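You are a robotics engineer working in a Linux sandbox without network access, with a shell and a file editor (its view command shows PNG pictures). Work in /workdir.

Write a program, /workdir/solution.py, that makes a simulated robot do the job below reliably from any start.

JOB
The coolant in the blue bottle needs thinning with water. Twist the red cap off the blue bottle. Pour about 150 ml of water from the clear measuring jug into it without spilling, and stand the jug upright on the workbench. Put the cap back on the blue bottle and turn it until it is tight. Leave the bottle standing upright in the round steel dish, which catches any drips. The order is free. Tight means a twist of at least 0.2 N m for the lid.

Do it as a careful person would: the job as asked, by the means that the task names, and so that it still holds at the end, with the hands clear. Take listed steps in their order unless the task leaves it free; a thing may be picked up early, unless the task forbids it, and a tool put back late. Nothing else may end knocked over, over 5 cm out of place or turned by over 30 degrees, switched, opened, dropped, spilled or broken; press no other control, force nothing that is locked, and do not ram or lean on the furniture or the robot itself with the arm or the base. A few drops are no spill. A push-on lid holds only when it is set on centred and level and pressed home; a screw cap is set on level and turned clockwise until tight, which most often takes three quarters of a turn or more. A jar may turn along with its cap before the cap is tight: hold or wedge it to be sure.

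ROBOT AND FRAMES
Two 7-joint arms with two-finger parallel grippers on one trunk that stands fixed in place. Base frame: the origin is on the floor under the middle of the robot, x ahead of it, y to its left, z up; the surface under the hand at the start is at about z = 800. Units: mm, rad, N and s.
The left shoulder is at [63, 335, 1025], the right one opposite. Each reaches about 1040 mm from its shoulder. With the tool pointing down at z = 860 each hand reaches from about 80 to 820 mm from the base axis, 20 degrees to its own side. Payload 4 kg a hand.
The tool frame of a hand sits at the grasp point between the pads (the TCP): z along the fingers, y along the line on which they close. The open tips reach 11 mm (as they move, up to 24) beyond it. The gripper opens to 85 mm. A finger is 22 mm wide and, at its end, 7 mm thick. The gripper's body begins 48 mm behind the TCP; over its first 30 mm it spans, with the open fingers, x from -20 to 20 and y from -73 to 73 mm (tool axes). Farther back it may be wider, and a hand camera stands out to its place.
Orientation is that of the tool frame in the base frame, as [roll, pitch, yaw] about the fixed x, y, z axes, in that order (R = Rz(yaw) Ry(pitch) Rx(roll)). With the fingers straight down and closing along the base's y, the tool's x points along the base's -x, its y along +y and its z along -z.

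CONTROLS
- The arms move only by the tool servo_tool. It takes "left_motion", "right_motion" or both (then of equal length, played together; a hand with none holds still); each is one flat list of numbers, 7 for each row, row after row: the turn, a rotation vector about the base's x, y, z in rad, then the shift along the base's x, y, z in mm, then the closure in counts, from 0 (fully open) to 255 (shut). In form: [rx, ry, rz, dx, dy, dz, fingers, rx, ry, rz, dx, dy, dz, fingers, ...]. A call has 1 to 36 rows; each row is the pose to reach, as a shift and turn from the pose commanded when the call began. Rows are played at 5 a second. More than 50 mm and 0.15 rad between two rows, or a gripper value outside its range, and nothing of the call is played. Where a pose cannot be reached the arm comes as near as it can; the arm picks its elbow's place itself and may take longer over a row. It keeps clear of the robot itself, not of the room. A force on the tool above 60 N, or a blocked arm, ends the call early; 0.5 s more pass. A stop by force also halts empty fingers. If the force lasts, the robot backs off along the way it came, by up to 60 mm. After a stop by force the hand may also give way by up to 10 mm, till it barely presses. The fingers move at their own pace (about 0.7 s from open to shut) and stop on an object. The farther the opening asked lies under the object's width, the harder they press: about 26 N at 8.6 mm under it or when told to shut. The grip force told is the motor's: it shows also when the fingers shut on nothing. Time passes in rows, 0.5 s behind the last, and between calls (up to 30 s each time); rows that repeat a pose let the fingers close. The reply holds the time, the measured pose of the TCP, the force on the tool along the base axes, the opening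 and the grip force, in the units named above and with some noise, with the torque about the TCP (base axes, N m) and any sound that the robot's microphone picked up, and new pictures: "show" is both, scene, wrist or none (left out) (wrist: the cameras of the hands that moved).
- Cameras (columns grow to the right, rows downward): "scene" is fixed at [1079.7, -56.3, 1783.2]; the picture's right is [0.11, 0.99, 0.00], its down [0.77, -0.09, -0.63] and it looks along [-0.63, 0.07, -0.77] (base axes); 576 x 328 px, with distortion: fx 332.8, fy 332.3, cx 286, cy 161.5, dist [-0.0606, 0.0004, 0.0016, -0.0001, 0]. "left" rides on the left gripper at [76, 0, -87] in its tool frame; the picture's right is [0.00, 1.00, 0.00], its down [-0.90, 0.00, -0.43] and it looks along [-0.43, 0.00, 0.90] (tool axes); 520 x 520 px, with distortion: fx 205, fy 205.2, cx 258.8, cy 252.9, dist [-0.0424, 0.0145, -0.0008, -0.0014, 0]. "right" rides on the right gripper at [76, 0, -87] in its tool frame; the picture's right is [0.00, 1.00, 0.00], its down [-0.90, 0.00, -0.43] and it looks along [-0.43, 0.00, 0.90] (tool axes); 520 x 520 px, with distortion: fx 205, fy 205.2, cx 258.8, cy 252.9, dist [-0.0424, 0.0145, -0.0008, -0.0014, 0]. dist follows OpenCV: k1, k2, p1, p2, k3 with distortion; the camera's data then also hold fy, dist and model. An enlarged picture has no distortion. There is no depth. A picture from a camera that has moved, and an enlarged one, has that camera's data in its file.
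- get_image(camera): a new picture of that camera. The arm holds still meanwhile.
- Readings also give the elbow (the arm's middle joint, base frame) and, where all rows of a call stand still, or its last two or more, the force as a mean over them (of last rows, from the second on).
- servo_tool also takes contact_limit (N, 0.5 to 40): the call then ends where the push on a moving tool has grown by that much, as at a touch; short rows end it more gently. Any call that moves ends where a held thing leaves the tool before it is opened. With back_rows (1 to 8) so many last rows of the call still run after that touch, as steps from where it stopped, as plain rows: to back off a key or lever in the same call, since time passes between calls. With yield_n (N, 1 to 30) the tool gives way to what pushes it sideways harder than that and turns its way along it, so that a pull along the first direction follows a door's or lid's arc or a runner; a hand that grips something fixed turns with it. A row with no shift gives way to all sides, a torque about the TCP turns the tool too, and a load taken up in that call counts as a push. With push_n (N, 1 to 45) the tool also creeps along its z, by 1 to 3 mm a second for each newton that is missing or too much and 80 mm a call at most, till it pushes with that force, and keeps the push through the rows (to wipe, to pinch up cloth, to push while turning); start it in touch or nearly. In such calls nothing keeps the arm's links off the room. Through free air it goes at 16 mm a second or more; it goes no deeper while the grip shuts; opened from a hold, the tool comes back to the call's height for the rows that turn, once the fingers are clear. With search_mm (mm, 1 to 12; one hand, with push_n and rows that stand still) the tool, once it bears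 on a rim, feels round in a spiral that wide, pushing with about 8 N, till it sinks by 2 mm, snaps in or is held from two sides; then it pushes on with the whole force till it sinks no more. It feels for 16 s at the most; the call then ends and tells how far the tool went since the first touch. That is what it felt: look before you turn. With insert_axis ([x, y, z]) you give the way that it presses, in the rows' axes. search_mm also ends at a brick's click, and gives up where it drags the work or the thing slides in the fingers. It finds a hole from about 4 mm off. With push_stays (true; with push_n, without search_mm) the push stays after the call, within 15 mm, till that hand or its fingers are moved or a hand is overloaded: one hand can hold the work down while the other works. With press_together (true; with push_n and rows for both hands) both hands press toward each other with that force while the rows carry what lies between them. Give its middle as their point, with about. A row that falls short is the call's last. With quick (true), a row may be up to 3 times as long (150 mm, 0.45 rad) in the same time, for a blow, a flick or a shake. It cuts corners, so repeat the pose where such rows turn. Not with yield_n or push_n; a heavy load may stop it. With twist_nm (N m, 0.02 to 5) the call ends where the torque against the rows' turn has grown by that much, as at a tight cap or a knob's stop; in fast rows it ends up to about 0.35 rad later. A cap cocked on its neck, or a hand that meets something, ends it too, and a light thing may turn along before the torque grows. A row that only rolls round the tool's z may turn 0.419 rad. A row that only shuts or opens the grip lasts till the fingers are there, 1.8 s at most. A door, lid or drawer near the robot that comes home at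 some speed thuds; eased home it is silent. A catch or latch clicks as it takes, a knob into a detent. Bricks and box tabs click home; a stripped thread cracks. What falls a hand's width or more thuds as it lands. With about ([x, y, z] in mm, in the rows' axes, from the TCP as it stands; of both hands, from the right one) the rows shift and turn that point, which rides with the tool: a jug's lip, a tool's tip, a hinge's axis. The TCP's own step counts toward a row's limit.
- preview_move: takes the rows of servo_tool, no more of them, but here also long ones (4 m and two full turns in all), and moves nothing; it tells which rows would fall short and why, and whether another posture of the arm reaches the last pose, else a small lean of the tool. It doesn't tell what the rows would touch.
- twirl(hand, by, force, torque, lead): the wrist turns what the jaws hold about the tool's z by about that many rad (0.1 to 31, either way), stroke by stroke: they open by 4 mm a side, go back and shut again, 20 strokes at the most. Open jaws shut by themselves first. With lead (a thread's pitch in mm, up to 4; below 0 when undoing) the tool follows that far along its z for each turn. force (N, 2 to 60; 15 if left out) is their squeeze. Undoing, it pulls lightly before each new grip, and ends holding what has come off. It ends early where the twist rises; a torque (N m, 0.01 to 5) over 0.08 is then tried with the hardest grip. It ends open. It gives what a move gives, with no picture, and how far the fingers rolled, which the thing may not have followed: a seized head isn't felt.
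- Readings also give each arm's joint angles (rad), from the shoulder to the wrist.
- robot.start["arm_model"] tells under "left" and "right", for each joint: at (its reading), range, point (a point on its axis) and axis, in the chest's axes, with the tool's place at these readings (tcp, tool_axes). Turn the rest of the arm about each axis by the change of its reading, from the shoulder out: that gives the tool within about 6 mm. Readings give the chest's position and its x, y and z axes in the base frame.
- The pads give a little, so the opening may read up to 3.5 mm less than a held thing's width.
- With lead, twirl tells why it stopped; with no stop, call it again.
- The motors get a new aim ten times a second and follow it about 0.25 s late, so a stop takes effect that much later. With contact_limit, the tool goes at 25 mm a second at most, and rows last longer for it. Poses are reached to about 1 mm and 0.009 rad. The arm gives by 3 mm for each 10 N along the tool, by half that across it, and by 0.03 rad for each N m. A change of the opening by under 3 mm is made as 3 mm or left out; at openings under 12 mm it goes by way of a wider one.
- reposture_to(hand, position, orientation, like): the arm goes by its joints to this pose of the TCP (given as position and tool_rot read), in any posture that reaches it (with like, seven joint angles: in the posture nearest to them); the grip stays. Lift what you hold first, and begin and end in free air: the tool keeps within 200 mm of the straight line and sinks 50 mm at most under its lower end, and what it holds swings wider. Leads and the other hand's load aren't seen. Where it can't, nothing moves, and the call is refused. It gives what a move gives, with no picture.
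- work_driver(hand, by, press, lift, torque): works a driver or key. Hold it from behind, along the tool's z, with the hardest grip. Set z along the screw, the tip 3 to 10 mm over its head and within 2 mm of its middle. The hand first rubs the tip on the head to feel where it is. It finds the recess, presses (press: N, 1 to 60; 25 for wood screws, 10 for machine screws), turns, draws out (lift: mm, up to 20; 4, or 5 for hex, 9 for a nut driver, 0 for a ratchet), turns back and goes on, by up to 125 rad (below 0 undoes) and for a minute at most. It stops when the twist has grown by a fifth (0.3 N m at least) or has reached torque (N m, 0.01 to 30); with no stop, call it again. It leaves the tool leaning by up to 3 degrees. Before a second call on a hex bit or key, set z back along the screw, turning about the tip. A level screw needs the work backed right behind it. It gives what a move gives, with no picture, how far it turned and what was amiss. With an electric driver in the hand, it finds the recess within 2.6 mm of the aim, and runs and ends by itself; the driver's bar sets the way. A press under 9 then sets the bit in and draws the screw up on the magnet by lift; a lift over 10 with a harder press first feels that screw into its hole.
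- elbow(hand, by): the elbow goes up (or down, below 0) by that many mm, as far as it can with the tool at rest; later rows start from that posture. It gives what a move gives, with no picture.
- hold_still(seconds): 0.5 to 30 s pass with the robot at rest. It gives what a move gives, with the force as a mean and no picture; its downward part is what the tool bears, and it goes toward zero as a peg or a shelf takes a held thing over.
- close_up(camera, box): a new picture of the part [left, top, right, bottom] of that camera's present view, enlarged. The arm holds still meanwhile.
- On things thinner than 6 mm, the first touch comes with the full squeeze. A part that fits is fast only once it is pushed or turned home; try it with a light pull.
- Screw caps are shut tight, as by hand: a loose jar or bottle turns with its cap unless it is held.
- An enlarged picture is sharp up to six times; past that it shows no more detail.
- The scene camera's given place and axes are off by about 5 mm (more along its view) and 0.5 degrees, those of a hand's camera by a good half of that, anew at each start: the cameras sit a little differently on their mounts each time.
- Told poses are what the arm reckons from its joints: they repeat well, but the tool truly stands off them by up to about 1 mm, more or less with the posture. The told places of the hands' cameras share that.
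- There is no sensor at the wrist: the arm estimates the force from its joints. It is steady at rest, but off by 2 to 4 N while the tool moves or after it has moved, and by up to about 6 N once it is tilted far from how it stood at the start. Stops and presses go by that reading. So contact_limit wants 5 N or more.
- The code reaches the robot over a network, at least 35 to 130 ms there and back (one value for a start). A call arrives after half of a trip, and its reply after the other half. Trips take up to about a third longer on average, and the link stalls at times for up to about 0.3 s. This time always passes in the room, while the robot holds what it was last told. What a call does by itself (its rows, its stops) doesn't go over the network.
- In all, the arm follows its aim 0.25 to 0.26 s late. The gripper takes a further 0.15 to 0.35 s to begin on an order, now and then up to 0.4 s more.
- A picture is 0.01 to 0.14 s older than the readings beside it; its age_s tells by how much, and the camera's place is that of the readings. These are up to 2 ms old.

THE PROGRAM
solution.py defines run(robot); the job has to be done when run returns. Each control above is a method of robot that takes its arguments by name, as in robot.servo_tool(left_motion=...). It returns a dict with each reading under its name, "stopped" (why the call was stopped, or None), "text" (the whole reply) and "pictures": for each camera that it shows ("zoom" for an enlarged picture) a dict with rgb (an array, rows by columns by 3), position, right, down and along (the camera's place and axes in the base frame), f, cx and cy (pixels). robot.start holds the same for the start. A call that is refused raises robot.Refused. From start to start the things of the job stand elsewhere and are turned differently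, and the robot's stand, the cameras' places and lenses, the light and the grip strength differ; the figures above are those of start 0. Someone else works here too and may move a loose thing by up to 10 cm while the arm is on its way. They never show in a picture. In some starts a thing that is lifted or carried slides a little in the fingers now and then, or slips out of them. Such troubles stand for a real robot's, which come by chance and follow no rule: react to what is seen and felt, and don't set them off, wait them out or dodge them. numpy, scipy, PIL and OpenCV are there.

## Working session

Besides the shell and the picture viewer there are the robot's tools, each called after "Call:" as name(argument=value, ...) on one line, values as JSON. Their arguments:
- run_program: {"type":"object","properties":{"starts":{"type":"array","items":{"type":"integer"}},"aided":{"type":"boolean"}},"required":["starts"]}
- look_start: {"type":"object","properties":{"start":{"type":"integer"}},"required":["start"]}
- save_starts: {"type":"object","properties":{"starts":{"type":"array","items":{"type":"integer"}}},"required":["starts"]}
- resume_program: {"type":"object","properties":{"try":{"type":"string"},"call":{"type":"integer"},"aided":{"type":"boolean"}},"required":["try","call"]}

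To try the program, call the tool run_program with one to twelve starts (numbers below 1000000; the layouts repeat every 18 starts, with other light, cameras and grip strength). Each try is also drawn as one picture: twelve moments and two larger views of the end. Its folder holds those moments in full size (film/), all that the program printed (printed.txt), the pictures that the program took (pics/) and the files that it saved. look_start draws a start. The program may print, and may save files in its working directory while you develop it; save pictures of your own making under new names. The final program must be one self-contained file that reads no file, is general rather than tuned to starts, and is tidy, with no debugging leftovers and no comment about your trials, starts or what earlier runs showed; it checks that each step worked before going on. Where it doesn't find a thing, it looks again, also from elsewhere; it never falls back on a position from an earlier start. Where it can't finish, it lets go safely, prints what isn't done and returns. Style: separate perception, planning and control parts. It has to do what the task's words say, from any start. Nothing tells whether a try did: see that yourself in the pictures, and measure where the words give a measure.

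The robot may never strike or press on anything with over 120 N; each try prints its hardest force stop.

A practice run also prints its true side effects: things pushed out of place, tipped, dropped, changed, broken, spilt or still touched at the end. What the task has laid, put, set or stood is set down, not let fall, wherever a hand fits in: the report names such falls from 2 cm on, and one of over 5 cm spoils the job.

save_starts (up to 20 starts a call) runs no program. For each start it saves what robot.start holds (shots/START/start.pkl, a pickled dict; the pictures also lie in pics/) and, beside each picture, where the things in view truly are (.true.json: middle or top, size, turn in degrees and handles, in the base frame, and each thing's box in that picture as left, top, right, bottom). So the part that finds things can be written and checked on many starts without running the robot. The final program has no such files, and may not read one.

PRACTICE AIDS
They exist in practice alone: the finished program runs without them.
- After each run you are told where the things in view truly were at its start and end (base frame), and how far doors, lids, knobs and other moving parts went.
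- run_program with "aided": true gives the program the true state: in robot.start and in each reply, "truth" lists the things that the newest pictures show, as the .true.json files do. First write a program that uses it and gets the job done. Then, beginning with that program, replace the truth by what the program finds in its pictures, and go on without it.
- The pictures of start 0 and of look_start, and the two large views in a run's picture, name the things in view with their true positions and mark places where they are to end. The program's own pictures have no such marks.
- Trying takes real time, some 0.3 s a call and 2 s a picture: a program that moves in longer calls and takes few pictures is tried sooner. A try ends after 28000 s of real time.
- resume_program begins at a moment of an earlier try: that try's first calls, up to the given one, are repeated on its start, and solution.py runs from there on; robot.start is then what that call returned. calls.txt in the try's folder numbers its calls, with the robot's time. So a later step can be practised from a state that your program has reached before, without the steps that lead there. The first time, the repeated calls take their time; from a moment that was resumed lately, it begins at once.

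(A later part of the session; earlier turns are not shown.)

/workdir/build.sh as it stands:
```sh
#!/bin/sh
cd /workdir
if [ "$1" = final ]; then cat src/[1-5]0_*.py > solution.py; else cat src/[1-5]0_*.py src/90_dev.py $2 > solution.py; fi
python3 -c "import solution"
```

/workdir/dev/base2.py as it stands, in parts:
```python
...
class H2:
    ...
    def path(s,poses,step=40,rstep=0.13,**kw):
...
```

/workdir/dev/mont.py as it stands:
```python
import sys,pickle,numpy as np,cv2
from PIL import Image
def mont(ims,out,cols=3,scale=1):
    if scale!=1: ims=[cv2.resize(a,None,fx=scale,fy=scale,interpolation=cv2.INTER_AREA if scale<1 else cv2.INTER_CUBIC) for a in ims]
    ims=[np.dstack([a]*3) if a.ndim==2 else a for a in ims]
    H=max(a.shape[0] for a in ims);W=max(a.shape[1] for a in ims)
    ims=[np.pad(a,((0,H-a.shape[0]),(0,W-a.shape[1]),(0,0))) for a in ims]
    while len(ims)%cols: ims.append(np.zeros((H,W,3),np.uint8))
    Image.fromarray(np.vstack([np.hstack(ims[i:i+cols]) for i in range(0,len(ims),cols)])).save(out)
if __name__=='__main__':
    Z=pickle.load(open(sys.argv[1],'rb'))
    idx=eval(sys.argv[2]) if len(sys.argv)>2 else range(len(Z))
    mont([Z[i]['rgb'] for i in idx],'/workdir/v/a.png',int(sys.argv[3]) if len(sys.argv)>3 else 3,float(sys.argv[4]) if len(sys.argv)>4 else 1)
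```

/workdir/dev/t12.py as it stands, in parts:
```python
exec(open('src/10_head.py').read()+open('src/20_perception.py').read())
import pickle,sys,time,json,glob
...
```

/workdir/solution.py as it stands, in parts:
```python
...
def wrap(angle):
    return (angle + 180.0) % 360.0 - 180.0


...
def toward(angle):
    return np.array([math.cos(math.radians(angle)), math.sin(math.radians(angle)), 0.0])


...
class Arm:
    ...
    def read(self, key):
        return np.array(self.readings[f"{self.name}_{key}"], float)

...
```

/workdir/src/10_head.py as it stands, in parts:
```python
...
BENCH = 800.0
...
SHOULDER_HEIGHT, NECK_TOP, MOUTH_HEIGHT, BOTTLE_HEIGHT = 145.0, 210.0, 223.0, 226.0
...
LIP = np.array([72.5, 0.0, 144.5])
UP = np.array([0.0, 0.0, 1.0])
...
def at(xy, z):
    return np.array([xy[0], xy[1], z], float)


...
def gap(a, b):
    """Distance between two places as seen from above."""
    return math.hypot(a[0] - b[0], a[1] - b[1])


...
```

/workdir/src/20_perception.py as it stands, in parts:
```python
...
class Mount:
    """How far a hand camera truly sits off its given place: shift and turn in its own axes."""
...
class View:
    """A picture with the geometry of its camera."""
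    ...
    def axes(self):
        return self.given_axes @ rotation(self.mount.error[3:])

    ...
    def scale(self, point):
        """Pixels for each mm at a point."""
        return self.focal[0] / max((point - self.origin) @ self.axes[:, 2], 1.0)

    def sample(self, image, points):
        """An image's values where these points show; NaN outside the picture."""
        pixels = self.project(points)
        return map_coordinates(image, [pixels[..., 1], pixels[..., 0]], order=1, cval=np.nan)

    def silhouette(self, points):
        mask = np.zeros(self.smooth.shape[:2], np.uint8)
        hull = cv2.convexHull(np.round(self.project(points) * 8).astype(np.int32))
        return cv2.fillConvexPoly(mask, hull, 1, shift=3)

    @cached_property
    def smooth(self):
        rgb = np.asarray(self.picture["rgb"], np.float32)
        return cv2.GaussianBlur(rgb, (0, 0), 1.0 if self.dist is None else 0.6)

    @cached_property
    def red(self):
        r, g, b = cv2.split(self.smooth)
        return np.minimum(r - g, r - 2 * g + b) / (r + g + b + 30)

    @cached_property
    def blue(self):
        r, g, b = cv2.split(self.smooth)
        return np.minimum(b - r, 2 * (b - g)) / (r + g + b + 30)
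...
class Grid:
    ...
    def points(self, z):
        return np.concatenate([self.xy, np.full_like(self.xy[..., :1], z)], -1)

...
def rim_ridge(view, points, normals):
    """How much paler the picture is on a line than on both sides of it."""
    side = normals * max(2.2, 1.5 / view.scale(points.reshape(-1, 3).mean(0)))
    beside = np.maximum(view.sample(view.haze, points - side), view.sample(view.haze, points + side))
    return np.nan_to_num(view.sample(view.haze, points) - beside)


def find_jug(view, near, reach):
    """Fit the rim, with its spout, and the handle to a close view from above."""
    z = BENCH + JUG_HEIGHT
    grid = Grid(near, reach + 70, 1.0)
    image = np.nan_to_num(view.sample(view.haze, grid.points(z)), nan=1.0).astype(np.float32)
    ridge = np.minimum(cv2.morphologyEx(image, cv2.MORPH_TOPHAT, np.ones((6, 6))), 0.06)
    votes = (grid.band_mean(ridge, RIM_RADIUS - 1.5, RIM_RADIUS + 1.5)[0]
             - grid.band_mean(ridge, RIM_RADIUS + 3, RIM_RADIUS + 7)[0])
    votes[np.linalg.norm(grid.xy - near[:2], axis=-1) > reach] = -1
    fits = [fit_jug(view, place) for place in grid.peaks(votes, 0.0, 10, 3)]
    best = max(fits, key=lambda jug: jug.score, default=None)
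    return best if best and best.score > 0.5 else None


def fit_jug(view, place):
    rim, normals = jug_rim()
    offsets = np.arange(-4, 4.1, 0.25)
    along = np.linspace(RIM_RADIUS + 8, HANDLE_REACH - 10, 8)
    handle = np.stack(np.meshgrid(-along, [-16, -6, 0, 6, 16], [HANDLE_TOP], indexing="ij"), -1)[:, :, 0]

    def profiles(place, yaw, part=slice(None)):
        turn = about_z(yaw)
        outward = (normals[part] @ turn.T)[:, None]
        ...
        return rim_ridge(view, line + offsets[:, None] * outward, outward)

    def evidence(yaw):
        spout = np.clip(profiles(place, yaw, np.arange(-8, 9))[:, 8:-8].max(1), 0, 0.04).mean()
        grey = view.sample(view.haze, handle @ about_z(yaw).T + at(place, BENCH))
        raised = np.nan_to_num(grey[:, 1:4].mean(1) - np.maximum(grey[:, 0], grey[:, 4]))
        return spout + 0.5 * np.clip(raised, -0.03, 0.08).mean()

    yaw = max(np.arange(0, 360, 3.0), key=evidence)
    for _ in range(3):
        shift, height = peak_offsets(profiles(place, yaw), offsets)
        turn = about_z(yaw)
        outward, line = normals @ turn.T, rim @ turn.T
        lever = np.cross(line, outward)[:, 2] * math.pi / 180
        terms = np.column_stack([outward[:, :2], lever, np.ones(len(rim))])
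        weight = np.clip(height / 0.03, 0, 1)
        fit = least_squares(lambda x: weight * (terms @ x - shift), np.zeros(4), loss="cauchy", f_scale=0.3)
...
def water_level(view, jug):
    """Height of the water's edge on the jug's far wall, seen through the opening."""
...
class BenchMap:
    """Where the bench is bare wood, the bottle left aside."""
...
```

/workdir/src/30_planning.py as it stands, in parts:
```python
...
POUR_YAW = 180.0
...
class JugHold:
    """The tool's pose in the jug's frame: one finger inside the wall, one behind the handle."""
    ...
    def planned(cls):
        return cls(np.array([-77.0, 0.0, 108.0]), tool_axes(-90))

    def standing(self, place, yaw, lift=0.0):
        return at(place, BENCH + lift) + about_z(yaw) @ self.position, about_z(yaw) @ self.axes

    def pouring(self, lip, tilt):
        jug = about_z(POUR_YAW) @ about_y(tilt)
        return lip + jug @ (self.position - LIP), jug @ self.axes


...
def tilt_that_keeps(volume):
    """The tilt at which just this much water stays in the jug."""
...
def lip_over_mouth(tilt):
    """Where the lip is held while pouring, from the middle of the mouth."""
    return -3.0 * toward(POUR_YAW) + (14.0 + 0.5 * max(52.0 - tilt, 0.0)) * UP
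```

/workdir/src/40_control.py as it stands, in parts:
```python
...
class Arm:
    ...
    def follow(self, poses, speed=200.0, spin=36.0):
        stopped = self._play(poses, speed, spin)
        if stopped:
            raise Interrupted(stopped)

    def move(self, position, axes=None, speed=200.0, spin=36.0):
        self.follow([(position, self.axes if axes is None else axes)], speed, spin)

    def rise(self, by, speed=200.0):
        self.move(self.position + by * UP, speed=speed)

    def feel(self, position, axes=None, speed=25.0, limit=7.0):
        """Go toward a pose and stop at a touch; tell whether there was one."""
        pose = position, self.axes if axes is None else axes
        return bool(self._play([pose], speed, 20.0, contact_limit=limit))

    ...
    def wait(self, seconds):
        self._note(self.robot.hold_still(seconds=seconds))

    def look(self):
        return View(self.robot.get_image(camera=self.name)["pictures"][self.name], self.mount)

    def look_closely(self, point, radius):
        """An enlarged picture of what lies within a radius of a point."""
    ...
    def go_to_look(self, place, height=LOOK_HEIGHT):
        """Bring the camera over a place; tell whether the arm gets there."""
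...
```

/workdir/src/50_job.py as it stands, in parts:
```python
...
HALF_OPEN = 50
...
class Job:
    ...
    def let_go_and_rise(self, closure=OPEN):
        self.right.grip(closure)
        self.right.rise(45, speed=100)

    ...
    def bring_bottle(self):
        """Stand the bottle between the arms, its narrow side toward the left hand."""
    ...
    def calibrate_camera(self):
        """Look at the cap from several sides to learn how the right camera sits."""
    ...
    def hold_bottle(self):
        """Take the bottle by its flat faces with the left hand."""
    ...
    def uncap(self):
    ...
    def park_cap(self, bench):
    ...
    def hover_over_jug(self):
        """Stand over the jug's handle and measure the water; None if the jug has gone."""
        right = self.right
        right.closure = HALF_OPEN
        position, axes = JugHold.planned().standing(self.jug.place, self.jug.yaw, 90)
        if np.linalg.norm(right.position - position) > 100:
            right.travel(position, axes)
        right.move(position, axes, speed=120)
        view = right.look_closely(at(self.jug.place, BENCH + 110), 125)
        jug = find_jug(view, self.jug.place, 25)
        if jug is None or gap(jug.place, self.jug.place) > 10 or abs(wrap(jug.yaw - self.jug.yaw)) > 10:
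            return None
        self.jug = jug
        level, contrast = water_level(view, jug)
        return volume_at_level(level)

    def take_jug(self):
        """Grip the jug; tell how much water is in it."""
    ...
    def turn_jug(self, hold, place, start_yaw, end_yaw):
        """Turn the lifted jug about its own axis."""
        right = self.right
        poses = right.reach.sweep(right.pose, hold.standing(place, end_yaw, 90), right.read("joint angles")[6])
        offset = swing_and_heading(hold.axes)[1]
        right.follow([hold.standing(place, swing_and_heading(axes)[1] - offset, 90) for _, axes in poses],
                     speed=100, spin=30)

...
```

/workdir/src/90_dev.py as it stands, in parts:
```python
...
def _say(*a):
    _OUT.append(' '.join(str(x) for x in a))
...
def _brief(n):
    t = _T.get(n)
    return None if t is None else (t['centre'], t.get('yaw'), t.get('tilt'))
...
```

View /workdir/v/a.png

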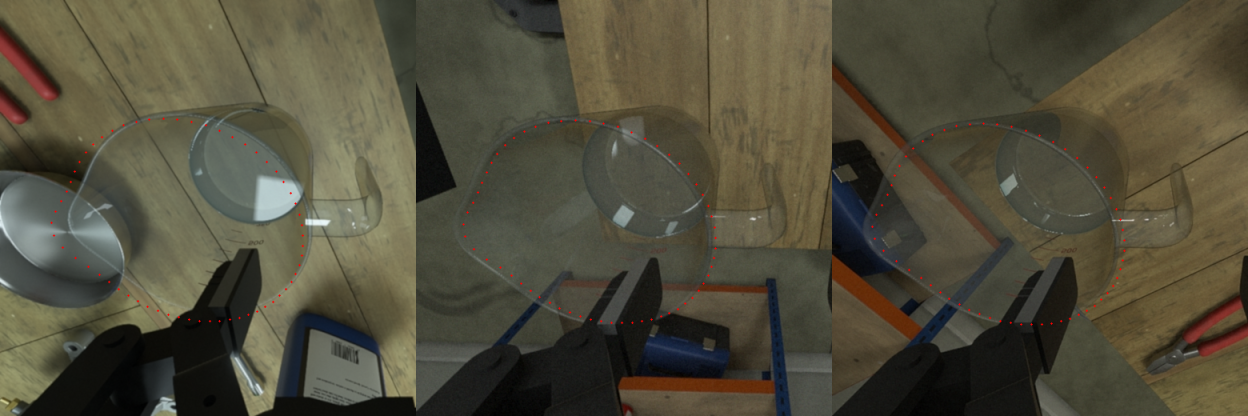

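```bash
cd /workdir && python3 - <<'EOF'
import re
p='src/20_perception.py'; s=open(p).read()
s=s.replace('''    @cached_property
    def warmth(self):''','''    @cached_property
    def light(self):
        return np.log(self.smooth.mean(2) + 12)

    @cached_property
    def warmth(self):''')
s=s.replace('''    """How much paler the picture is on a line than on both sides of it."""
    side = normals * max(2.2, 1.5 / view.scale(points.reshape(-1, 3).mean(0)))
    beside = np.maximum(view.sample(view.haze, points - side), view.sample(view.haze, points + side))
    return np.nan_to_num(view.sample(view.haze, points) - beside)


def find_jug(view, near, reach):''','''    """How much paler the picture is on a line than on both sides of it."""
    side = normals * max(2.2, 1.5 / view.scale(points.reshape(-1, 3).mean(0)))
    ridges = [view.sample(image, points) - np.maximum(view.sample(image, points - side), view.sample(image, points + side))
              for image in (view.haze, KL * view.light)]
    return np.nan_to_num(np.maximum(*ridges))

KL = 0.3
def find_jug(view, near, reach, yaws=np.arange(0, 360, 3.0)):''')
s=s.replace("fits = [fit_jug(view, place) for","fits = [fit_jug(view, place, yaws) for")
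s=s.replace("def fit_jug(view, place):","def fit_jug(view, place, yaws):")
s=s.replace("yaw = max(np.arange(0, 360, 3.0), key=evidence)","yaw = max(yaws, key=evidence)")
open(p,'w').write(s)
EOF
./build.sh dev; cat > dev/t18.py <<'EOF'
import sys; sys.path.insert(0,'/workdir'); sys.path.insert(0,'/workdir/dev')
import solution as S
from solution import *
import pickle,glob
for r in sorted(glob.glob('runs/01[456]_*')):
    L=pickle.load(open(r+'/views.pkl','rb'))
    seen=set()
    for l in L:
        kind='hover' if 'hover' in l['tag'] else 'loc' if 'locate_jug' in l['tag'] and l['kind']=='look_closely' else None
        if not kind or kind in seen: continue
        seen.add(kind)
        m=Mount(); m.error=l['mount']; v=View(l['pic'],m); J=l['truth']['measuring jug']; yaw=J['yaw']+180; c=np.array(J['centre'][:2])+14*toward(yaw)[:2]
        out=[]
        for k in (0,0.15,0.3):
            S.KL=k
            f=find_jug(v,c,25,[yaw]) if kind=='hover' else find_jug(v,c+[15,10],55)
            out.append('None' if f is None else '%s %.1f s%.2f L%.1f'%((f.place-c).round(1),wrap(f.yaw-yaw),f.score,water_level(v,f)[0] if kind=='hover' else 0))
        print(r[5:],kind,' | '.join(out))
EOF
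python3 dev/t18.py
```

```text
014_start20 loc None | None | None
014_start20 hover [ 0.4 -0.5] -0.7 s0.84 L40.4 | [ 0.4 -0.5] -0.6 s0.86 L40.5 | [ 0.4 -0.5] -0.6 s0.86 L40.4
014_start31 loc [-4.2  2.2] 0.5 s0.99 L0.0 | [-4.2  2.2] 0.5 s0.99 L0.0 | [-4.2  2.2] 0.5 s0.99 L0.0
014_start31 hover [-2.3 -0.2] -0.1 s0.87 L43.0 | [-2.3 -0.2] -0.2 s0.88 L43.0 | [-2.3 -0.2] -0.1 s0.89 L43.0
015_start20 loc None | None | None
015_start20 hover [ 2.7 -0.7] -0.4 s0.86 L42.1 | [ 2.7 -0.7] -0.4 s0.86 L42.0 | [ 2.7 -0.7] -0.4 s0.88 L42.0
015_start24 loc [-0.8  4.6] 0.4 s0.99 L0.0 | [-0.8  4.6] 0.4 s0.99 L0.0 | [-0.8  4.6] 0.4 s0.99 L0.0
015_start24 hover [-2.5 -3.3] 0.7 s0.81 L48.2 | [-2.5 -3.3] 0.8 s0.85 L48.2 | [-2.5 -3.3] 0.7 s0.87 L48.2
015_start31 loc [-4.2  2.1] 0.4 s1.00 L0.0 | [-4.2  2.1] 0.4 s1.00 L0.0 | [-4.2  2.1] 0.4 s1.00 L0.0
015_start31 hover [-4.8 -4.7] 0.6 s0.78 L45.7 | [-4.8 -4.7] 0.6 s0.80 L45.7 | [-4.9 -4.7] 0.6 s0.81 L45.7
015_start36 loc [1.3 0.2] -0.5 s1.00 L0.0 | [1.3 0.2] -0.5 s1.00 L0.0 | [1.3 0.2] -0.5 s1.00 L0.0
015_start36 hover [2.2 0. ] -0.4 s0.76 L52.3 | [2.2 0. ] -0.3 s0.79 L52.3 | [2.2 0. ] -0.1 s0.80 L52.3
015_start43 loc [2.8 1.3] -0.3 s0.98 L0.0 | [2.8 1.3] -0.3 s0.98 L0.0 | [2.8 1.3] -0.3 s0.98 L0.0
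015_start43 hover [ 1.4 -2.5] -0.2 s0.88 L46.8 | [ 1.4 -2.4] -0.2 s0.88 L46.8 | [ 1.4 -2.4] -0.2 s0.88 L46.7
016_start19 loc [ 1.6 -2.1] -0.1 s0.98 L0.0 | [ 1.6 -2.1] -0.1 s0.98 L0.0 | [ 1.6 -2.1] -0.1 s0.98 L0.0
016_start19 hover [-7.6 -2. ] 0.3 s0.72 L40.1 | [-7.6 -2. ] 0.3 s0.74 L40.1 | [-7.6 -2. ] 0.3 s0.76 L40.1
016_start22 loc [3.8 1.6] 0.0 s1.00 L0.0 | [3.8 1.6] 0.0 s1.00 L0.0 | [3.8 1.6] 0.0 s1.00 L0.0
016_start22 hover [-0.8 -3.2] -0.1 s0.85 L42.1 | [-0.8 -3.2] -0.1 s0.88 L42.1 | [-0.8 -3.2] -0.0 s0.87 L42.1
016_start24 loc [-0.7  4.3] 0.4 s0.99 L0.0 | [-0.7  4.3] 0.4 s0.99 L0.0 | [-0.7  4.3] 0.4 s0.98 L0.0
016_start24 hover [-2.4 -3.1] 0.4 s0.75 L48.4 | [-2.4 -3.2] 0.6 s0.80 L48.3 | [-2.4 -3.2] 0.8 s0.84 L48.3
016_start26 loc [-0.5  2.3] 0.2 s0.98 L0.0 | [-0.5  2.3] 0.1 s0.98 L0.0 | [-0.5  2.3] 0.1 s0.98 L0.0
016_start26 hover [-4.  -0.3] -0.2 s0.82 L51.4 | [-4.  -0.3] -0.2 s0.83 L51.4 | [-4.  -0.3] -0.1 s0.84 L51.4
016_start43 loc [2.7 1.2] -0.3 s0.98 L0.0 | [2.7 1.2] -0.3 s0.98 L0.0 | [2.7 1.2] -0.3 s0.98 L0.0
016_start43 hover [ 0.9 -2.3] -0.2 s0.82 L47.1 | [ 0.9 -2.3] -0.2 s0.85 L47.1 | [ 0.9 -2.3] -0.2 s0.86 L47.1
```

```bash
cd /workdir && python3 - <<'EOF'
p='src/20_perception.py'; s=open(p).read()
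s=s.replace("KL * view.light","0.3 * view.light").replace("\nKL = 0.3\n","\n\n")
open(p,'w').write(s)
p='src/50_job.py'; s=open(p).read()
s=s.replace("""standing(self.jug.place, self.jug.yaw, 90)
        if np.linalg""","""standing(self.jug.place, self.jug.yaw, 105)
        if np.linalg""")
s=s.replace("""        jug = find_jug(view, self.jug.place, 25)
        if jug is None or gap(jug.place, self.jug.place) > 10 or abs(wrap(jug.yaw - self.jug.yaw)) > 10:
            return None
        self.jug = jug
""","""        jug = find_jug(view, self.jug.place, 25, [self.jug.yaw])
        if jug is None or gap(jug.place, self.jug.place) > 12:
            return None
""")
open(p,'w').write(s)
EOF
cat > dev/exp9.py <<'EOF'

def _exp(robot):
    job = Job(robot); R, L = job.right, job.left
    job.bring_bottle(); bench = BenchMap([R.look()], job.bottle)
    job.calibrate_camera(); job.hold_bottle(); job.uncap(); job.park_cap(bench)
    def weigh(tag, s=1.0):
        R.wait(s); _say(f'  weigh {tag} t{robot.t:.1f}', L.read('contact_force'), L.read('torque'), 'R', R.read('contact_force'), R.read('torque'))
    for k in range(3): weigh('standing')
    L.rise(6, speed=15)
    for k in range(4): weigh('lifted')
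    L.look(); _say(_brief('coolant bottle'), L.position, L.read('elbow'))
    lifted = _T['coolant bottle']['centre'][2] - 911
    R.go_to_look(job.bottle.place)
    mouth = at(job.bottle.place, BENCH + MOUTH_HEIGHT + lifted)
    behind, aside = -toward(POUR_YAW), toward(POUR_YAW + 90)
    st = [mouth + 35 * behind + 200 * aside + 14 * UP, mouth + 35 * behind + 110 * aside + 14 * UP, mouth + 35 * behind + 14 * UP, mouth + 3 * behind + 16 * UP]
    frames = [(st[0] + 85 * behind + 5 * UP, 125), (st[1] + 75 * behind - 5 * UP, 115), (mouth + 55 * behind - 25 * UP, 85)]
    for f in frames: L.look_closely(*f)
    L.look()
    h = JugHold.planned()
    def tell(tag):
        J = _T['measuring jug']; Jx = R.axes @ h.axes.T; c = R.position + Jx @ (np.array([-14, 0, 72.5]) - h.position)
        _say(f'{tag} t{robot.t:.0f} tilt %.1f true' % np.degrees(np.arccos(min(Jx[2, 2], 1))), J['tilt'], ((J['centre'] - c) @ Jx).round(1), R.read('opening'), R.read('gripper_force'))
    v0 = job.take_jug(); p, y = job.jug.place, job.jug.yaw
    weigh('taken')
    onset, end = tilt_that_keeps(v0), tilt_that_keeps(v0 - 150) + 2.5
    ready = onset - 5
    lay_by = st[0] + LIP[0] * behind
    R.rise(15, speed=30); R.move(*h.standing(p, y, 90), speed=80); R.move(*h.standing(lay_by, y, 90), speed=80)
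    job.turn_jug(h, lay_by, y, POUR_YAW)
    R.follow([h.pouring(st[0], t) for t in np.linspace(0, ready, 12)], speed=80, spin=12)
    L.look_closely(*frames[0]); tell('far')
    R.move(*h.pouring(st[1], ready), speed=50); L.look_closely(*frames[1]); L.look(); tell('mid')
    if R.read('opening') < 49.3: _say('slid'); return
    R.move(*h.pouring(st[2], ready), speed=50); R.move(*h.pouring(st[3], ready), speed=30); L.look_closely(*frames[2]); L.look(); tell('near')
    for k in range(3): weigh('ready')
    def over(t): return h.pouring(mouth + lip_over_mouth(t) + 2 * toward(POUR_YAW), t)
    R.follow([over(t) for t in (ready + 2, onset)], speed=15, spin=3)
    weigh('onset', .5)
    R.follow([over(t) for t in np.linspace(onset, end, 5)], speed=15, spin=1.8)
    for k in range(10): weigh('end', .5)
    L.look_closely(*frames[2]); tell('end')
    R.follow([over(t) for t in np.linspace(end, end - 10, 4)], speed=40, spin=10)
    for k in range(3): weigh('after')
    L.look_closely(*frames[2])
    R.follow([h.pouring(lip, ready) for lip in st[::-1]], speed=60, spin=10)
    R.follow([h.pouring(st[0], t) for t in np.linspace(ready, 0, 12)], speed=80, spin=15)
    job.turn_jug(h, lay_by, POUR_YAW, y)
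    R.move(*h.standing(p, y, 90), speed=80); R.move(*h.standing(p, y, 35)); R.feel(*h.standing(p, y, -8), speed=20, limit=6.)
    job.let_go_and_rise(HALF_OPEN)
    v1 = job.hover_over_jug(); weigh('last')
    print('v0 %.1f v1 %.1f poured %.1f onset %.1f end %.1f' % (v0, v1, v0 - v1, onset, end))
_run = _exp
EOF
./build.sh dev dev/exp9.py
```

```text
(no output)
```

Call:
run_program(starts=[24,43,19,22,26], aided=true)

```text
start 24: the program ran to its end; ended at 258 s after 123 calls; force stops 0; side effects: motor oil is still touched; picture: runs/017_start24/film.png
truly, at the start (base frame, mm): coolant bottle middle [494.0, -90.0, 911.0], turned 3.0 degrees; measuring jug middle [482.0, -302.0, 872.0], turned 60.0 degrees; workbench top [833.0, 326.0, 800.0], turned -90.0 degrees; steel parts dish middle [775.0, -120.0, 821.0], turned -90.0 degrees; lid middle [494.0, -90.0, 1015.0], turned 3.0 degrees
truly, at the end (base frame, mm): coolant bottle middle [494.0, 23.0, 917.0], turned 85.0 degrees; measuring jug middle [483.0, -301.0, 872.0], turned 60.0 degrees; workbench top [833.0, 326.0, 800.0], turned -90.0 degrees; steel parts dish middle [775.0, -120.0, 821.0], turned -90.0 degrees; lid middle [603.0, -56.0, 811.0], turned 176.0 degrees; extension bar middle [702.0, 100.0, 807.0], turned 2.0 degrees; pliers middle [723.0, -312.0, 808.0], turned -82.0 degrees; new pump inlet nut middle [811.0, 93.0, 937.0], turned to -0.0 degrees (shut 0.0, open 360.0); spanner middle [725.0, 330.0, 804.0], turned -86.0 degrees; socket middle [819.0, 222.0, 813.0], turned -55.0 degrees; socket middle [815.0, 258.0, 813.0], turned -75.0 degrees; new pump middle [900.0, 100.0, 876.0], turned 110.0 degrees; new pump soap barb middle [903.0, 15.0, 880.0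], slid to 0.0 (shut 0.0, open 0.0); socket middle [819.0, 294.0, 813.0], turned -95.0 degrees; socket middle [815.0, 330.0, 813.0], turned -115.0 degrees
truly, parts that move: new pump inlet nut turns from 0 (shut) to 360 (open) degrees: -0 at the start, -0 to -0 on the way, -0 at the end; new pump soap barb slides from 0 (shut) to 0 (open) mm: 0 at the start, 0 to 0 on the way, 0 at the end
v0 345.3 v1 206.0 poured 139.3 onset 55.5 end 65.1

start 43: the program ran to its end; ended at 264 s after 125 calls; force stops 0; side effects: motor oil is still touched; picture: runs/017_start43/film.png
truly, at the start (base frame, mm): coolant bottle middle [387.0, -112.0, 911.0], turned -40.0 degrees; measuring jug middle [416.0, -331.0, 872.0], turned -173.0 degrees; workbench top [732.0, 327.0, 800.0], turned -90.0 degrees; steel parts dish middle [675.0, -120.0, 821.0], turned -90.0 degrees; lid middle [387.0, -112.0, 1015.0], turned -40.0 degrees
truly, at the end (base frame, mm): coolant bottle middle [478.0, 20.0, 915.0], turned -95.0 degrees; measuring jug middle [415.0, -333.0, 872.0], turned -173.0 degrees; workbench top [732.0, 327.0, 800.0], turned -90.0 degrees; steel parts dish middle [675.0, -120.0, 821.0], turned -90.0 degrees; extension bar middle [602.0, 100.0, 807.0], turned 2.0 degrees; new pump inlet nut middle [711.0, 93.0, 937.0], turned to -0.0 degrees (shut 0.0, open 360.0); lid middle [378.0, -131.0, 811.0], turned 44.0 degrees; socket middle [719.0, 222.0, 813.0], turned -55.0 degrees; new pump middle [800.0, 100.0, 876.0], turned 110.0 degrees; new pump soap barb middle [803.0, 16.0, 880.0], slid to 0.0 (shut 0.0, open 0.0); spanner middle [625.0, 330.0, 804.0], turned -86.0 degrees; pliers middle [623.0, -312.0, 808.0], turned -82.0 degrees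; socket middle [715.0, 258.0, 813.0], turned -75.0 degrees; socket middle [719.0, 294.0, 813.0], turned -95.0 degrees; socket middle [715.0, 330.0, 813.0], turned -115.0 degrees
truly, parts that move: new pump inlet nut turns from 0 (shut) to 360 (open) degrees: -0 at the start, -0 to -0 on the way, -0 at the end; new pump soap barb slides from 0 (shut) to 0 (open) mm: 0 at the start, 0 to 0 on the way, 0 at the end
v0 335.0 v1 168.2 poured 166.9 onset 55.9 end 65.7

start 19: the program ran to its end; ended at 112 s after 63 calls; force stops 0; side effects: none; picture: runs/017_start19/film.png
truly, at the start (base frame, mm): coolant bottle middle [576.0, 27.0, 911.0], turned 130.0 degrees; measuring jug middle [542.0, -211.0, 872.0], turned 159.0 degrees; workbench top [833.0, 226.0, 800.0], turned -90.0 degrees; steel parts dish middle [775.0, -220.0, 821.0], turned -90.0 degrees; lid middle [576.0, 27.0, 1015.0], turned 130.0 degrees
truly, at the end (base frame, mm): coolant bottle middle [496.0, 73.0, 911.0], turned 83.0 degrees; measuring jug middle [542.0, -211.0, 872.0], turned 159.0 degrees; workbench top [833.0, 226.0, 800.0], turned -90.0 degrees; steel parts dish middle [775.0, -220.0, 821.0], turned -90.0 degrees; lid middle [496.0, 73.0, 1015.0], turned 83.0 degrees; new pump inlet nut middle [811.0, -7.0, 937.0], turned to -0.0 degrees (shut 0.0, open 360.0); extension bar middle [702.0, 0.0, 807.0], turned 2.0 degrees; spanner middle [725.0, 230.0, 804.0], turned -86.0 degrees
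truly, parts that move: new pump inlet nut turns from 0 (shut) to 360 (open) degrees: -0 at the start, -0 to -0 on the way, -0 at the end
b.uncap(); job.park_cap(bench)
    ~~~~~~~~~~~~~~~~~~~~^^
  File "solution.py", line 1265, in wrapped
    r = old(self, *a, **k); info = ''
  File "solution.py", line 1015, in calibrate_camera
    raise Failed("the views of the cap do not agree")
<run_path>.Failed: the views of the cap do not agree

start 22: the program ran to its end; ended at 272 s after 125 calls; force stops 0; side effects: motor oil is still touched; picture: runs/017_start22/film.png
truly, at the start (base frame, mm): coolant bottle middle [543.0, -156.0, 911.0], turned 24.0 degrees; measuring jug middle [567.0, -311.0, 872.0], turned -180.0 degrees; workbench top [833.0, 276.0, 800.0], turned -90.0 degrees; steel parts dish middle [807.0, -175.0, 821.0], turned -170.0 degrees; lid middle [543.0, -156.0, 1015.0], turned 24.0 degrees
truly, at the end (base frame, mm): coolant bottle middle [500.0, 17.0, 917.0], turned 85.0 degrees; measuring jug middle [568.0, -311.0, 872.0], turned 180.0 degrees; workbench top [833.0, 276.0, 800.0], turned -90.0 degrees; steel parts dish middle [807.0, -175.0, 821.0], turned -170.0 degrees; lid middle [610.0, -74.0, 811.0], turned 177.0 degrees; extension bar middle [702.0, 50.0, 807.0], turned 2.0 degrees; pliers middle [722.0, -362.0, 808.0], turned -82.0 degrees; new pump inlet nut middle [811.0, 43.0, 937.0], turned to -0.0 degrees (shut 0.0, open 360.0); spanner middle [725.0, 280.0, 804.0], turned -86.0 degrees; socket middle [819.0, 172.0, 813.0], turned -55.0 degrees; socket middle [815.0, 208.0, 813.0], turned -75.0 degrees; socket middle [819.0, 244.0, 813.0], turned -95.0 degrees; new pump middle [900.0, 50.0, 876.0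], turned 110.0 degrees; socket middle [815.0, 280.0, 813.0], turned -115.0 degrees; new pump soap barb middle [903.0, -35.0, 880.0], slid to 0.0 (shut 0.0, open 0.0)
truly, parts that move: new pump inlet nut turns from 0 (shut) to 360 (open) degrees: -0 at the start, -0 to -0 on the way, -0 at the end; new pump soap barb slides from 0 (shut) to 0 (open) mm: 0 at the start, 0 to 0 on the way, 0 at the end
v0 291.1 v1 126.2 poured 164.9 onset 57.9 end 68.2

start 26: the program ran to its end; ended at 253 s after 123 calls; force stops 0; side effects: motor oil is still touched; picture: runs/017_start26/film.png
truly, at the start (base frame, mm): coolant bottle middle [480.0, -99.0, 911.0], turned -136.0 degrees; measuring jug middle [503.0, -381.0, 872.0], turned 2.0 degrees; workbench top [832.0, 277.0, 800.0], turned -90.0 degrees; steel parts dish middle [709.0, -171.0, 821.0], turned 0.0 degrees; lid middle [480.0, -99.0, 1015.0], turned -137.0 degrees
truly, at the end (base frame, mm): coolant bottle middle [487.0, 18.0, 917.0], turned -96.0 degrees; measuring jug middle [505.0, -381.0, 872.0], turned 2.0 degrees; workbench top [832.0, 277.0, 800.0], turned -90.0 degrees; steel parts dish middle [709.0, -171.0, 821.0], turned 0.0 degrees; lid middle [596.0, -63.0, 811.0], turned -3.0 degrees; extension bar middle [702.0, 50.0, 807.0], turned 2.0 degrees; pliers middle [723.0, -362.0, 808.0], turned -82.0 degrees; new pump inlet nut middle [811.0, 43.0, 937.0], turned to -0.0 degrees (shut 0.0, open 360.0); spanner middle [725.0, 280.0, 804.0], turned -86.0 degrees; socket middle [819.0, 172.0, 813.0], turned -55.0 degrees; socket middle [815.0, 208.0, 813.0], turned -75.0 degrees; socket middle [819.0, 244.0, 813.0], turned -95.0 degrees; new pump middle [900.0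, 50.0, 876.0], turned 110.0 degrees; socket middle [815.0, 280.0, 813.0], turned -115.0 degrees
truly, parts that move: new pump inlet nut turns from 0 (shut) to 360 (open) degrees: -0 at the start, -0 to -0 on the way, -0 at the end
v0 378.8 v1 232.8 poured 146.1 onset 54.1 end 63.4
```

```bash
cd /workdir && for s in 24 43; do echo == $s; cat runs/017_start$s/log.txt | cut -c1-200 | sed -n '/park_cap None/,$p' | grep -v stopped; done; for s in 22 26; do echo == $s; cat runs/017_start$s/log.txt | cut -c1-200 | sed -n '/park_cap None/,$p' | grep -v stopped | awk '!/weigh/ || !seen[$2]++'; done; echo == 19; cat runs/017_start19/log.txt | cut -c1-200 | grep -v "^ *File\|^ *\^\|^    "
```

```text
== 24
[53 t139] park_cap None  at [602.98187785 -56.94894898]
  weigh standing t140.9 [ 1.3  0.5 -2.3] [-0.25 -0.24  0.13] R [ 1.8  0.6 -0.5] [-0.1   0.33  0.02]
  weigh standing t142.5 [ 1.1  0.5 -2.2] [-0.27 -0.21  0.16] R [ 1.8  0.6 -0.5] [-0.11  0.31  0.02]
  weigh standing t144.1 [ 1.1  0.6 -2.4] [-0.31 -0.21  0.13] R [ 1.8  0.6 -0.5] [-0.1   0.32  0.02]
  weigh lifted t146.7 [ 1.4  1.6 -7.3] [-0.53 -0.27  0.04] R [ 1.8  0.6 -0.5] [-0.1   0.32  0.03]
  weigh lifted t148.3 [ 1.4  1.6 -7.3] [-0.53 -0.27  0.04] R [ 1.9  0.6 -0.5] [-0.1   0.33  0.03]
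  weigh lifted t149.8 [ 1.4  1.5 -7.3] [-0.54 -0.27  0.03] R [ 1.8  0.6 -0.5] [-0.1   0.32  0.02]
  weigh lifted t151.4 [ 1.3  1.5 -7.3] [-0.53 -0.27  0.05] R [ 1.8  0.6 -0.5] [-0.1   0.32  0.03]
([494.0, 23.0, 917.0], 85.0, 0) [497.   55.5 928.2] [ 372.9  608.9 1056. ]
[70 t160] locate_jug None err [-0.2 -0.5] -0.2 s1.00 ([482.0, -302.0, 872.0], 60.0, 0)
[73 t167] hover_over_jug 345.3 err [-0.2 -0.5] -0.2 s1.00 ([482.0, -302.0, 872.0], 60.0, 0)
[76 t173] take_jug 345.3  q [ 0.42  0.51  0.35  1.68 -0.2   0.99  2.63] 50.0 24.8
  weigh taken t174.7 [ 2.4  0.4 -5.9] [-0.36 -0.07 -0.14] R [ 0.7 -0.7 -0.9] [-0.07  0.14 -0.02]
far t191 tilt 50.2 true 50 [-1.7 -0.1 -0.2] 49.6 24.4
mid t194 tilt 50.6 true 50 [-2.   0.3 -0.7] 50.0 23.8
near t199 tilt 50.2 true 50 [-1.7  0.6 -1.4] 50.0 24.4
  weigh ready t200.5 [ 2.1  0.7 -6.9] [-0.54 -0.2  -0.08] R [ 2.5 -1.6 -2.5] [0.01 0.61 0.32]
  weigh ready t202.1 [ 2.1  0.8 -7. ] [-0.54 -0.19 -0.07] R [ 2.4 -1.6 -2.5] [0.02 0.61 0.33]
  weigh ready t203.6 [ 2.1  0.8 -6.9] [-0.54 -0.19 -0.08] R [ 2.4 -1.6 -2.5] [0.01 0.62 0.33]
  weigh onset t207.1 [ 1.   1.2 -5. ] [-0.16 -0.22  0.03] R [ 2.3 -0.2 -4.8] [-0.08  0.38  0.05]
  weigh end t214.6 [-1.1  0.4 -7.2] [-0.33 -0.16  0.39] R [ 3.6 -1.3 -3.5] [0.   0.5  0.29]
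  weigh end t215.7 [-1.   0.3 -7.3] [-0.33 -0.17  0.38] R [ 3.6 -1.3 -3.3] [0.   0.51 0.28]
  weigh end t216.8 [-1.   0.3 -7.4] [-0.33 -0.16  0.38] R [ 3.6 -1.4 -3.2] [0.   0.51 0.29]
  weigh end t217.9 [-1.1  0.4 -7.6] [-0.34 -0.16  0.39] R [ 3.6 -1.4 -3.2] [0.   0.51 0.29]
  weigh end t219.0 [-1.1  0.3 -7.6] [-0.33 -0.17  0.4 ] R [ 3.6 -1.3 -3.2] [0.01 0.5  0.28]
  weigh end t220.1 [-1.1  0.4 -7.6] [-0.33 -0.16  0.41] R [ 3.6 -1.3 -3.1] [0.01 0.51 0.28]
  weigh end t221.2 [-1.1  0.3 -7.7] [-0.33 -0.16  0.41] R [ 3.6 -1.3 -3.1] [0.01 0.51 0.28]
  weigh end t222.3 [-1.   0.3 -7.6] [-0.33 -0.17  0.39] R [ 3.6 -1.3 -3.1] [0.01 0.51 0.27]
  weigh end t223.3 [-1.1  0.3 -7.6] [-0.32 -0.16  0.4 ] R [ 3.5 -1.4 -3.1] [0.01 0.51 0.28]
  weigh end t224.4 [-1.2  0.3 -7.6] [-0.32 -0.17  0.42] R [ 3.6 -1.3 -3.1] [0.01 0.5  0.28]
end t224 tilt 64.9 true 65 [-2.   0.1 -1. ] 50.0 24.6
  weigh after t228.1 [ 0.   0.8 -7.8] [-0.41 -0.21  0.22] R [ 0.5 -0.4 -3.2] [-0.11  0.24  0.1 ]
  weigh after t229.7 [ 0.1  0.8 -7.7] [-0.4  -0.21  0.21] R [ 0.5 -0.4 -3.2] [-0.11  0.23  0.1 ]
  weigh after t231.2 [ 0.2  0.8 -7.8] [-0.41 -0.21  0.2 ] R [ 0.5 -0.4 -3.2] [-0.11  0.23  0.11]
[122 t256] hover_over_jug 206.0 err [-1.2 -1.5] -0.2 s1.00 ([483.0, -301.0, 872.0], 60.0, 0)
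  weigh last t258.4 [ 0.1  1.1 -8.2] [-0.41 -0.19  0.29] R [ 0.5  0.8 -0.2] [-0.19  0.06  0.01]
cpu 2.7
== 43
[53 t135] park_cap None  at [ 378.3040192  -131.50172484]
  weigh standing t136.6 [-0.5  2.  -0.3] [-0.12 -0.31 -0.37] R [-0.5  0.4 -0.4] [-0.05 -0.06 -0.2 ]
  weigh standing t138.2 [-0.5  2.  -0.3] [-0.11 -0.31 -0.38] R [-0.3  0.2 -0.5] [-0.02 -0.03 -0.19]
  weigh standing t139.7 [-0.5  1.9 -0.4] [-0.14 -0.31 -0.38] R [-0.3  0.3 -0.6] [-0.03 -0.04 -0.19]
  weigh lifted t142.2 [-0.6  1.2 -5.4] [-0.15 -0.31 -0.42] R [-0.4  0.2 -0.5] [-0.03 -0.05 -0.18]
  weigh lifted t143.8 [-0.5  1.2 -5.5] [-0.17 -0.3  -0.43] R [-0.3  0.3 -0.6] [-0.04 -0.03 -0.19]
  weigh lifted t145.3 [-0.5  1.1 -5.4] [-0.17 -0.3  -0.43] R [-0.4  0.2 -0.5] [-0.03 -0.06 -0.18]
  weigh lifted t146.9 [-0.5  1.2 -5.4] [-0.16 -0.3  -0.43] R [-0.4  0.4 -0.6] [-0.04 -0.06 -0.21]
([478.0, 20.0, 916.0], -95.0, 0) [481.1  51.2 927. ] [ 371.   612.1 1056. ]
[70 t154] locate_jug None err [ 1.7 -1.8] -1.0 s0.98 ([416.0, -331.0, 872.0], -173.0, 0)
[73 t159] hover_over_jug 335.0 err [ 1.7 -1.8] -1.0 s0.98 ([416.0, -331.0, 872.0], -173.0, 0)
[76 t165] take_jug 335.0  q [ 0.14  0.16  0.2   2.19 -0.05  0.79 -1.38] 49.7 33.7
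  weigh taken t166.7 [-0.1  1.3 -3.7] [ 0.19 -0.38 -0.44] R [1.9 1.6 3.1] [-0.13  0.08  0.04]
far t190 tilt 50.6 true 51 [-1.1 -0.9 -0.8] 49.7 33.1
mid t192 tilt 51.1 true 51 [-0.3 -1.  -0.7] 49.7 33.3
near t197 tilt 51.1 true 51 [-0.7 -0.8 -0.5] 49.7 33.0
  weigh ready t198.5 [-1.   1.  -3.4] [ 0.3  -0.4  -0.29] R [ 0.8  0.4 -7.5] [ 0.2  -0.26 -0.04]
  weigh ready t200.1 [-1.   1.1 -3.4] [ 0.3  -0.4  -0.28] R [ 0.8  0.3 -7.3] [ 0.21 -0.25 -0.02]
  weigh ready t201.6 [-1.1  1.1 -3.4] [ 0.3  -0.39 -0.29] R [ 0.7  0.2 -7.3] [ 0.2  -0.24 -0.03]
  weigh onset t205.2 [-1.3  1.  -3.1] [ 0.34 -0.39 -0.26] R [ 0.9  2.8 -7.3] [ 0.08 -0.24 -0.28]
  weigh end t212.8 [-1.2  1.2 -4.1] [ 0.38 -0.36 -0.3 ] R [-0.1  1.8 -6. ] [ 0.16 -0.46 -0.27]
  weigh end t213.8 [-1.2  1.1 -4.2] [ 0.38 -0.36 -0.3 ] R [-0.1  1.8 -5.9] [ 0.18 -0.46 -0.25]
  weigh end t214.9 [-1.2  1.1 -4.3] [ 0.38 -0.36 -0.31] R [-0.1  1.7 -5.7] [ 0.17 -0.44 -0.25]
  weigh end t215.9 [-1.3  1.2 -4.4] [ 0.39 -0.36 -0.29] R [-0.1  1.8 -5.7] [ 0.17 -0.45 -0.27]
  weigh end t217.0 [-1.2  1.2 -4.4] [ 0.39 -0.36 -0.29] R [-0.1  1.8 -5.8] [ 0.15 -0.47 -0.27]
  weigh end t218.0 [-1.2  1.2 -4.4] [ 0.39 -0.36 -0.3 ] R [-0.1  1.7 -5.7] [ 0.17 -0.43 -0.26]
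  weigh end t219.1 [-1.2  1.1 -4.5] [ 0.38 -0.36 -0.3 ] R [-0.2  1.7 -5.6] [ 0.16 -0.45 -0.25]
  weigh end t220.1 [-1.2  1.1 -4.4] [ 0.39 -0.37 -0.3 ] R [-0.1  1.8 -5.7] [ 0.19 -0.44 -0.27]
  weigh end t221.2 [-1.3  1.1 -4.5] [ 0.38 -0.35 -0.29] R [-0.1  1.7 -5.7] [ 0.19 -0.46 -0.24]
  weigh end t222.2 [-1.1  1.1 -4.6] [ 0.38 -0.35 -0.31] R [-0.1  1.8 -5.6] [ 0.17 -0.45 -0.25]
end t222 tilt 65.6 true 66 [-0.5 -0.6 -0.5] 49.7 33.8
  weigh after t225.8 [-1.1  1.1 -4.6] [ 0.38 -0.33 -0.31] R [ 0.9 -0.2 -5.5] [ 0.08 -0.19  0.01]
  weigh after t227.3 [-1.1  1.  -4.4] [ 0.4  -0.34 -0.31] R [ 1.1  0.  -5.5] [ 0.05 -0.17 -0.01]
  weigh after t228.9 [-1.   1.  -4.5] [ 0.39 -0.33 -0.33] R [ 0.9 -0.1 -5.5] [ 0.07 -0.17 -0.01]
[124 t262] hover_over_jug 168.2 err [2.7 0.2] -1.0 s0.98 ([415.0, -333.0, 872.0], -173.0, 0)
  weigh last t263.6 [-1.1  1.6 -5.2] [ 0.22 -0.36 -0.25] R [ 1.8 -0.3 -1.6] [ 0.12  0.31 -0.04]
cpu 2.8
== 22
[53 t140] park_cap None  at [609.83713752 -74.47682085]
  weigh standing t141.3 [ 0.6  1.1 -0.5] [ 0.1  -0.24  0.1 ] R [-0.9  0.  -0.8] [0.07 0.   0.02]
  weigh lifted t146.9 [-0.5  1.  -5.9] [-0.15 -0.43 -0.02] R [-0.7  0.  -0.8] [0.07 0.01 0.02]
([500.0, 17.0, 917.0], 85.0, 0) [501.9  48.3 927.6] [ 377.9  604.  1055.1]
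[70 t160] locate_jug None err [1.7 0. ] 0.1 s0.99 ([567.0, -311.0, 872.0], -180.0, 0)
[73 t165] hover_over_jug 291.1 err [1.7 0. ] 0.1 s0.99 ([567.0, -311.0, 872.0], -180.0, 0)
[76 t171] take_jug 291.1  q [ 0.59  0.57  0.84  1.74 -0.49  1.05 -1.14] 50.4 27.5
  weigh taken t172.8 [-0.5  3.1 -5.2] [ 0.12 -0.24  0.16] R [-1.3  1.1 -1.5] [0.02 0.01 0.04]
far t198 tilt 53.0 true 53 [-3.   0.5  0.1] 50.0 26.9
mid t200 tilt 52.7 true 53 [-2.3 -0.3  0.3] 50.0 27.0
near t205 tilt 53.0 true 53 [-2.1  0.2 -0.3] 50.0 27.1
  weigh ready t207.0 [ 0.   0.2 -6.2] [-0.15 -0.24 -0.07] R [-1.4  3.1 -4. ] [-0.2  -0.07 -0.13]
  weigh onset t213.8 [ 0.   0.5 -6. ] [-0.1  -0.21 -0.05] R [-1.1  3.5 -2.8] [-0.52  0.27 -0.21]
  weigh end t222.0 [-0.4  1.1 -6.9] [-0.15 -0.17 -0.13] R [-0.2  3.3 -1.5] [-0.29  0.64 -0.35]
end t232 tilt 68.5 true 69 [-2.4 -0.2  0.1] 50.0 26.5
  weigh after t235.1 [-0.2  1.3 -7.4] [-0.08 -0.32 -0.03] R [-1.7  1.9 -0.6] [-0.4   0.23 -0.14]
[124 t271] hover_over_jug 126.2 err [0.7 0. ] 0.1 s0.99 ([568.0, -311.0, 872.0], 180.0, 0)
  weigh last t272.5 [ 0.4  1.1 -8.3] [-0.23 -0.35 -0.02] R [-1.1  0.1 -0.5] [-0.11  0.03 -0.15]
cpu 2.8
== 26
[53 t142] park_cap None  at [597.17989525 -63.67896731]
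  weigh standing t143.2 [2.  0.5 0. ] [ 0.06  0.02 -0.14] R [0.7 1.  1.5] [-0.1   0.2  -0.13]
  weigh lifted t148.8 [ 2.2 -1.  -4.4] [ 0.07  0.06 -0.32] R [0.7 1.  1.5] [-0.09  0.19 -0.13]
([487.0, 18.0, 917.0], -96.0, 0) [489.2  48.8 928.5] [ 374.9  607.1 1055. ]
[70 t162] locate_jug None err [-0.3 -0.8] -0.2 s0.99 ([503.0, -381.0, 872.0], 2.0, 0)
[73 t168] hover_over_jug 378.8 err [-0.3 -0.8] -0.2 s0.99 ([503.0, -381.0, 872.0], 2.0, 0)
[76 t174] take_jug 378.8  q [ 0.09  0.6   0.3   1.51 -0.19  1.06  1.86] 50.0 28.4
  weigh taken t175.5 [ 2.5  0.  -4.4] [-0.08 -0.03 -0.15] R [ 0.4 -0.3  5.4] [0.2  0.3  0.24]
far t189 tilt 48.8 true 48 [-0.6 -0.7 -0.7] 49.7 28.2
mid t192 tilt 49.2 true 49 [-0.8 -1.  -0.1] 50.0 29.0
near t197 tilt 48.9 true 49 [ 0.  -0.8 -0.9] 50.0 28.3
  weigh ready t198.5 [ 3.2  0.4 -3. ] [ 0.32 -0.02 -0.18] R [ 0.9 -0.7 -6.6] [ 0.11 -0.25  0.32]
  weigh onset t205.2 [ 2.8  0.8 -2.6] [ 0.42  0.01 -0.26] R [ 0.6  0.2 -7.6] [ 0.14 -0.23  0.24]
  weigh end t212.6 [ 4.  -0.3 -3.9] [ 0.29  0.   -0.28] R [ 0.3  0.2 -3.9] [0.09 0.07 0.19]
end t222 tilt 63.3 true 63 [-0.9 -1.2 -0.4] 50.0 27.6
  weigh after t225.8 [ 4.3 -0.2 -4.3] [ 0.27 -0.02 -0.32] R [-0.3  0.1 -3. ] [-0.07  0.01  0.34]
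[122 t252] hover_over_jug 232.8 err [-2.3 -0.8] -0.2 s0.99 ([505.0, -381.0, 872.0], 2.0, 0)
  weigh last t253.4 [ 3.2  0.7 -3.7] [ 0.54  0.05 -0.07] R [0.1 1.2 0. ] [-0.17 -0.07  0.14]
cpu 2.6
== 19
[5 t16] locate_jug None err [ 1.5 -2.1] 0.0 s0.99 ([542.0, -211.0, 872.0], 159.0, 0)
[7 t19] locate_bottle None err [ 2.9 -2.7] 1.0 ([576.0, 27.0, 911.0], 130.0, 0)
[12 t22] locate_bottle None err [ 0.6 -0.7] 1.0 ([576.0, 27.0, 911.0], 130.0, 0)
[17 t29] take_by_cap True err [0.9 0.1] 1.0 ([577.0, 26.0, 912.0], 130.0, 0)
  [22 t38] servo_tool _servo<_play<feel<set_down | stopped in row 8 (right hand): the force on the tool changed by as much as was asked; the commanded pose now l [] R [498.6, 70.5, 1029.5] 38.8
[26 t43] locate_bottle None err [ 1.4 -0.7] 1.0 ([496.0, 73.0, 911.0], 83.0, 0)
[26 t43] bring_bottle None 
[36 t60] locate_bottle None err [ 3. -3.] 0.5 ([496.0, 73.0, 911.0], 83.0, 0)
[45 t78] locate_bottle None err [ 1.7 -0.4] 1.0 ([496.0, 73.0, 911.0], 83.0, 0)
[54 t95] locate_bottle None err [ 2.3 -3. ] 0.5 ([496.0, 73.0, 911.0], 83.0, 0)
[63 t112] locate_bottle None err [ 1.2 -1.1] 0.5 ([496.0, 73.0, 911.0], 83.0, 0)
Traceback (most recent call last):
<run_path>.Failed: the views of the cap do not agree

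cpu 1.9
```

```bash
cd /workdir && cat > dev/t19.py <<'EOF'
import sys; sys.path.insert(0,'/workdir'); sys.path.insert(0,'/workdir/dev')
from solution import *
from mont import mont
import pickle
ims=[]
for s in (24,43):
    L=[l for l in pickle.load(open(f'runs/017_start{s}/views.pkl','rb')) if l['arm']=='left']
    print([(i,l['kind'],l['n']) for i,l in enumerate(L)])
    ims+=[np.array(L[i]['pic']['rgb']) for i in (5,6,8)]
mont(ims,'v/a.png',3,1)
EOF
python3 dev/t19.py
```

```text
[(0, 'look', 62), (1, 'look_closely', 65), (2, 'look_closely', 66), (3, 'look_closely', 67), (4, 'look', 68), (5, 'look_closely', 83), (6, 'look_closely', 85), (7, 'look', 86), (8, 'look_closely', 89), (9, 'look', 90), (10, 'look_closely', 107), (11, 'look_closely', 112)]
[(0, 'look', 62), (1, 'look_closely', 65), (2, 'look_closely', 66), (3, 'look_closely', 67), (4, 'look', 68), (5, 'look_closely', 84), (6, 'look_closely', 86), (7, 'look', 87), (8, 'look_closely', 90), (9, 'look', 91), (10, 'look_closely', 108), (11, 'look_closely', 113)]
```

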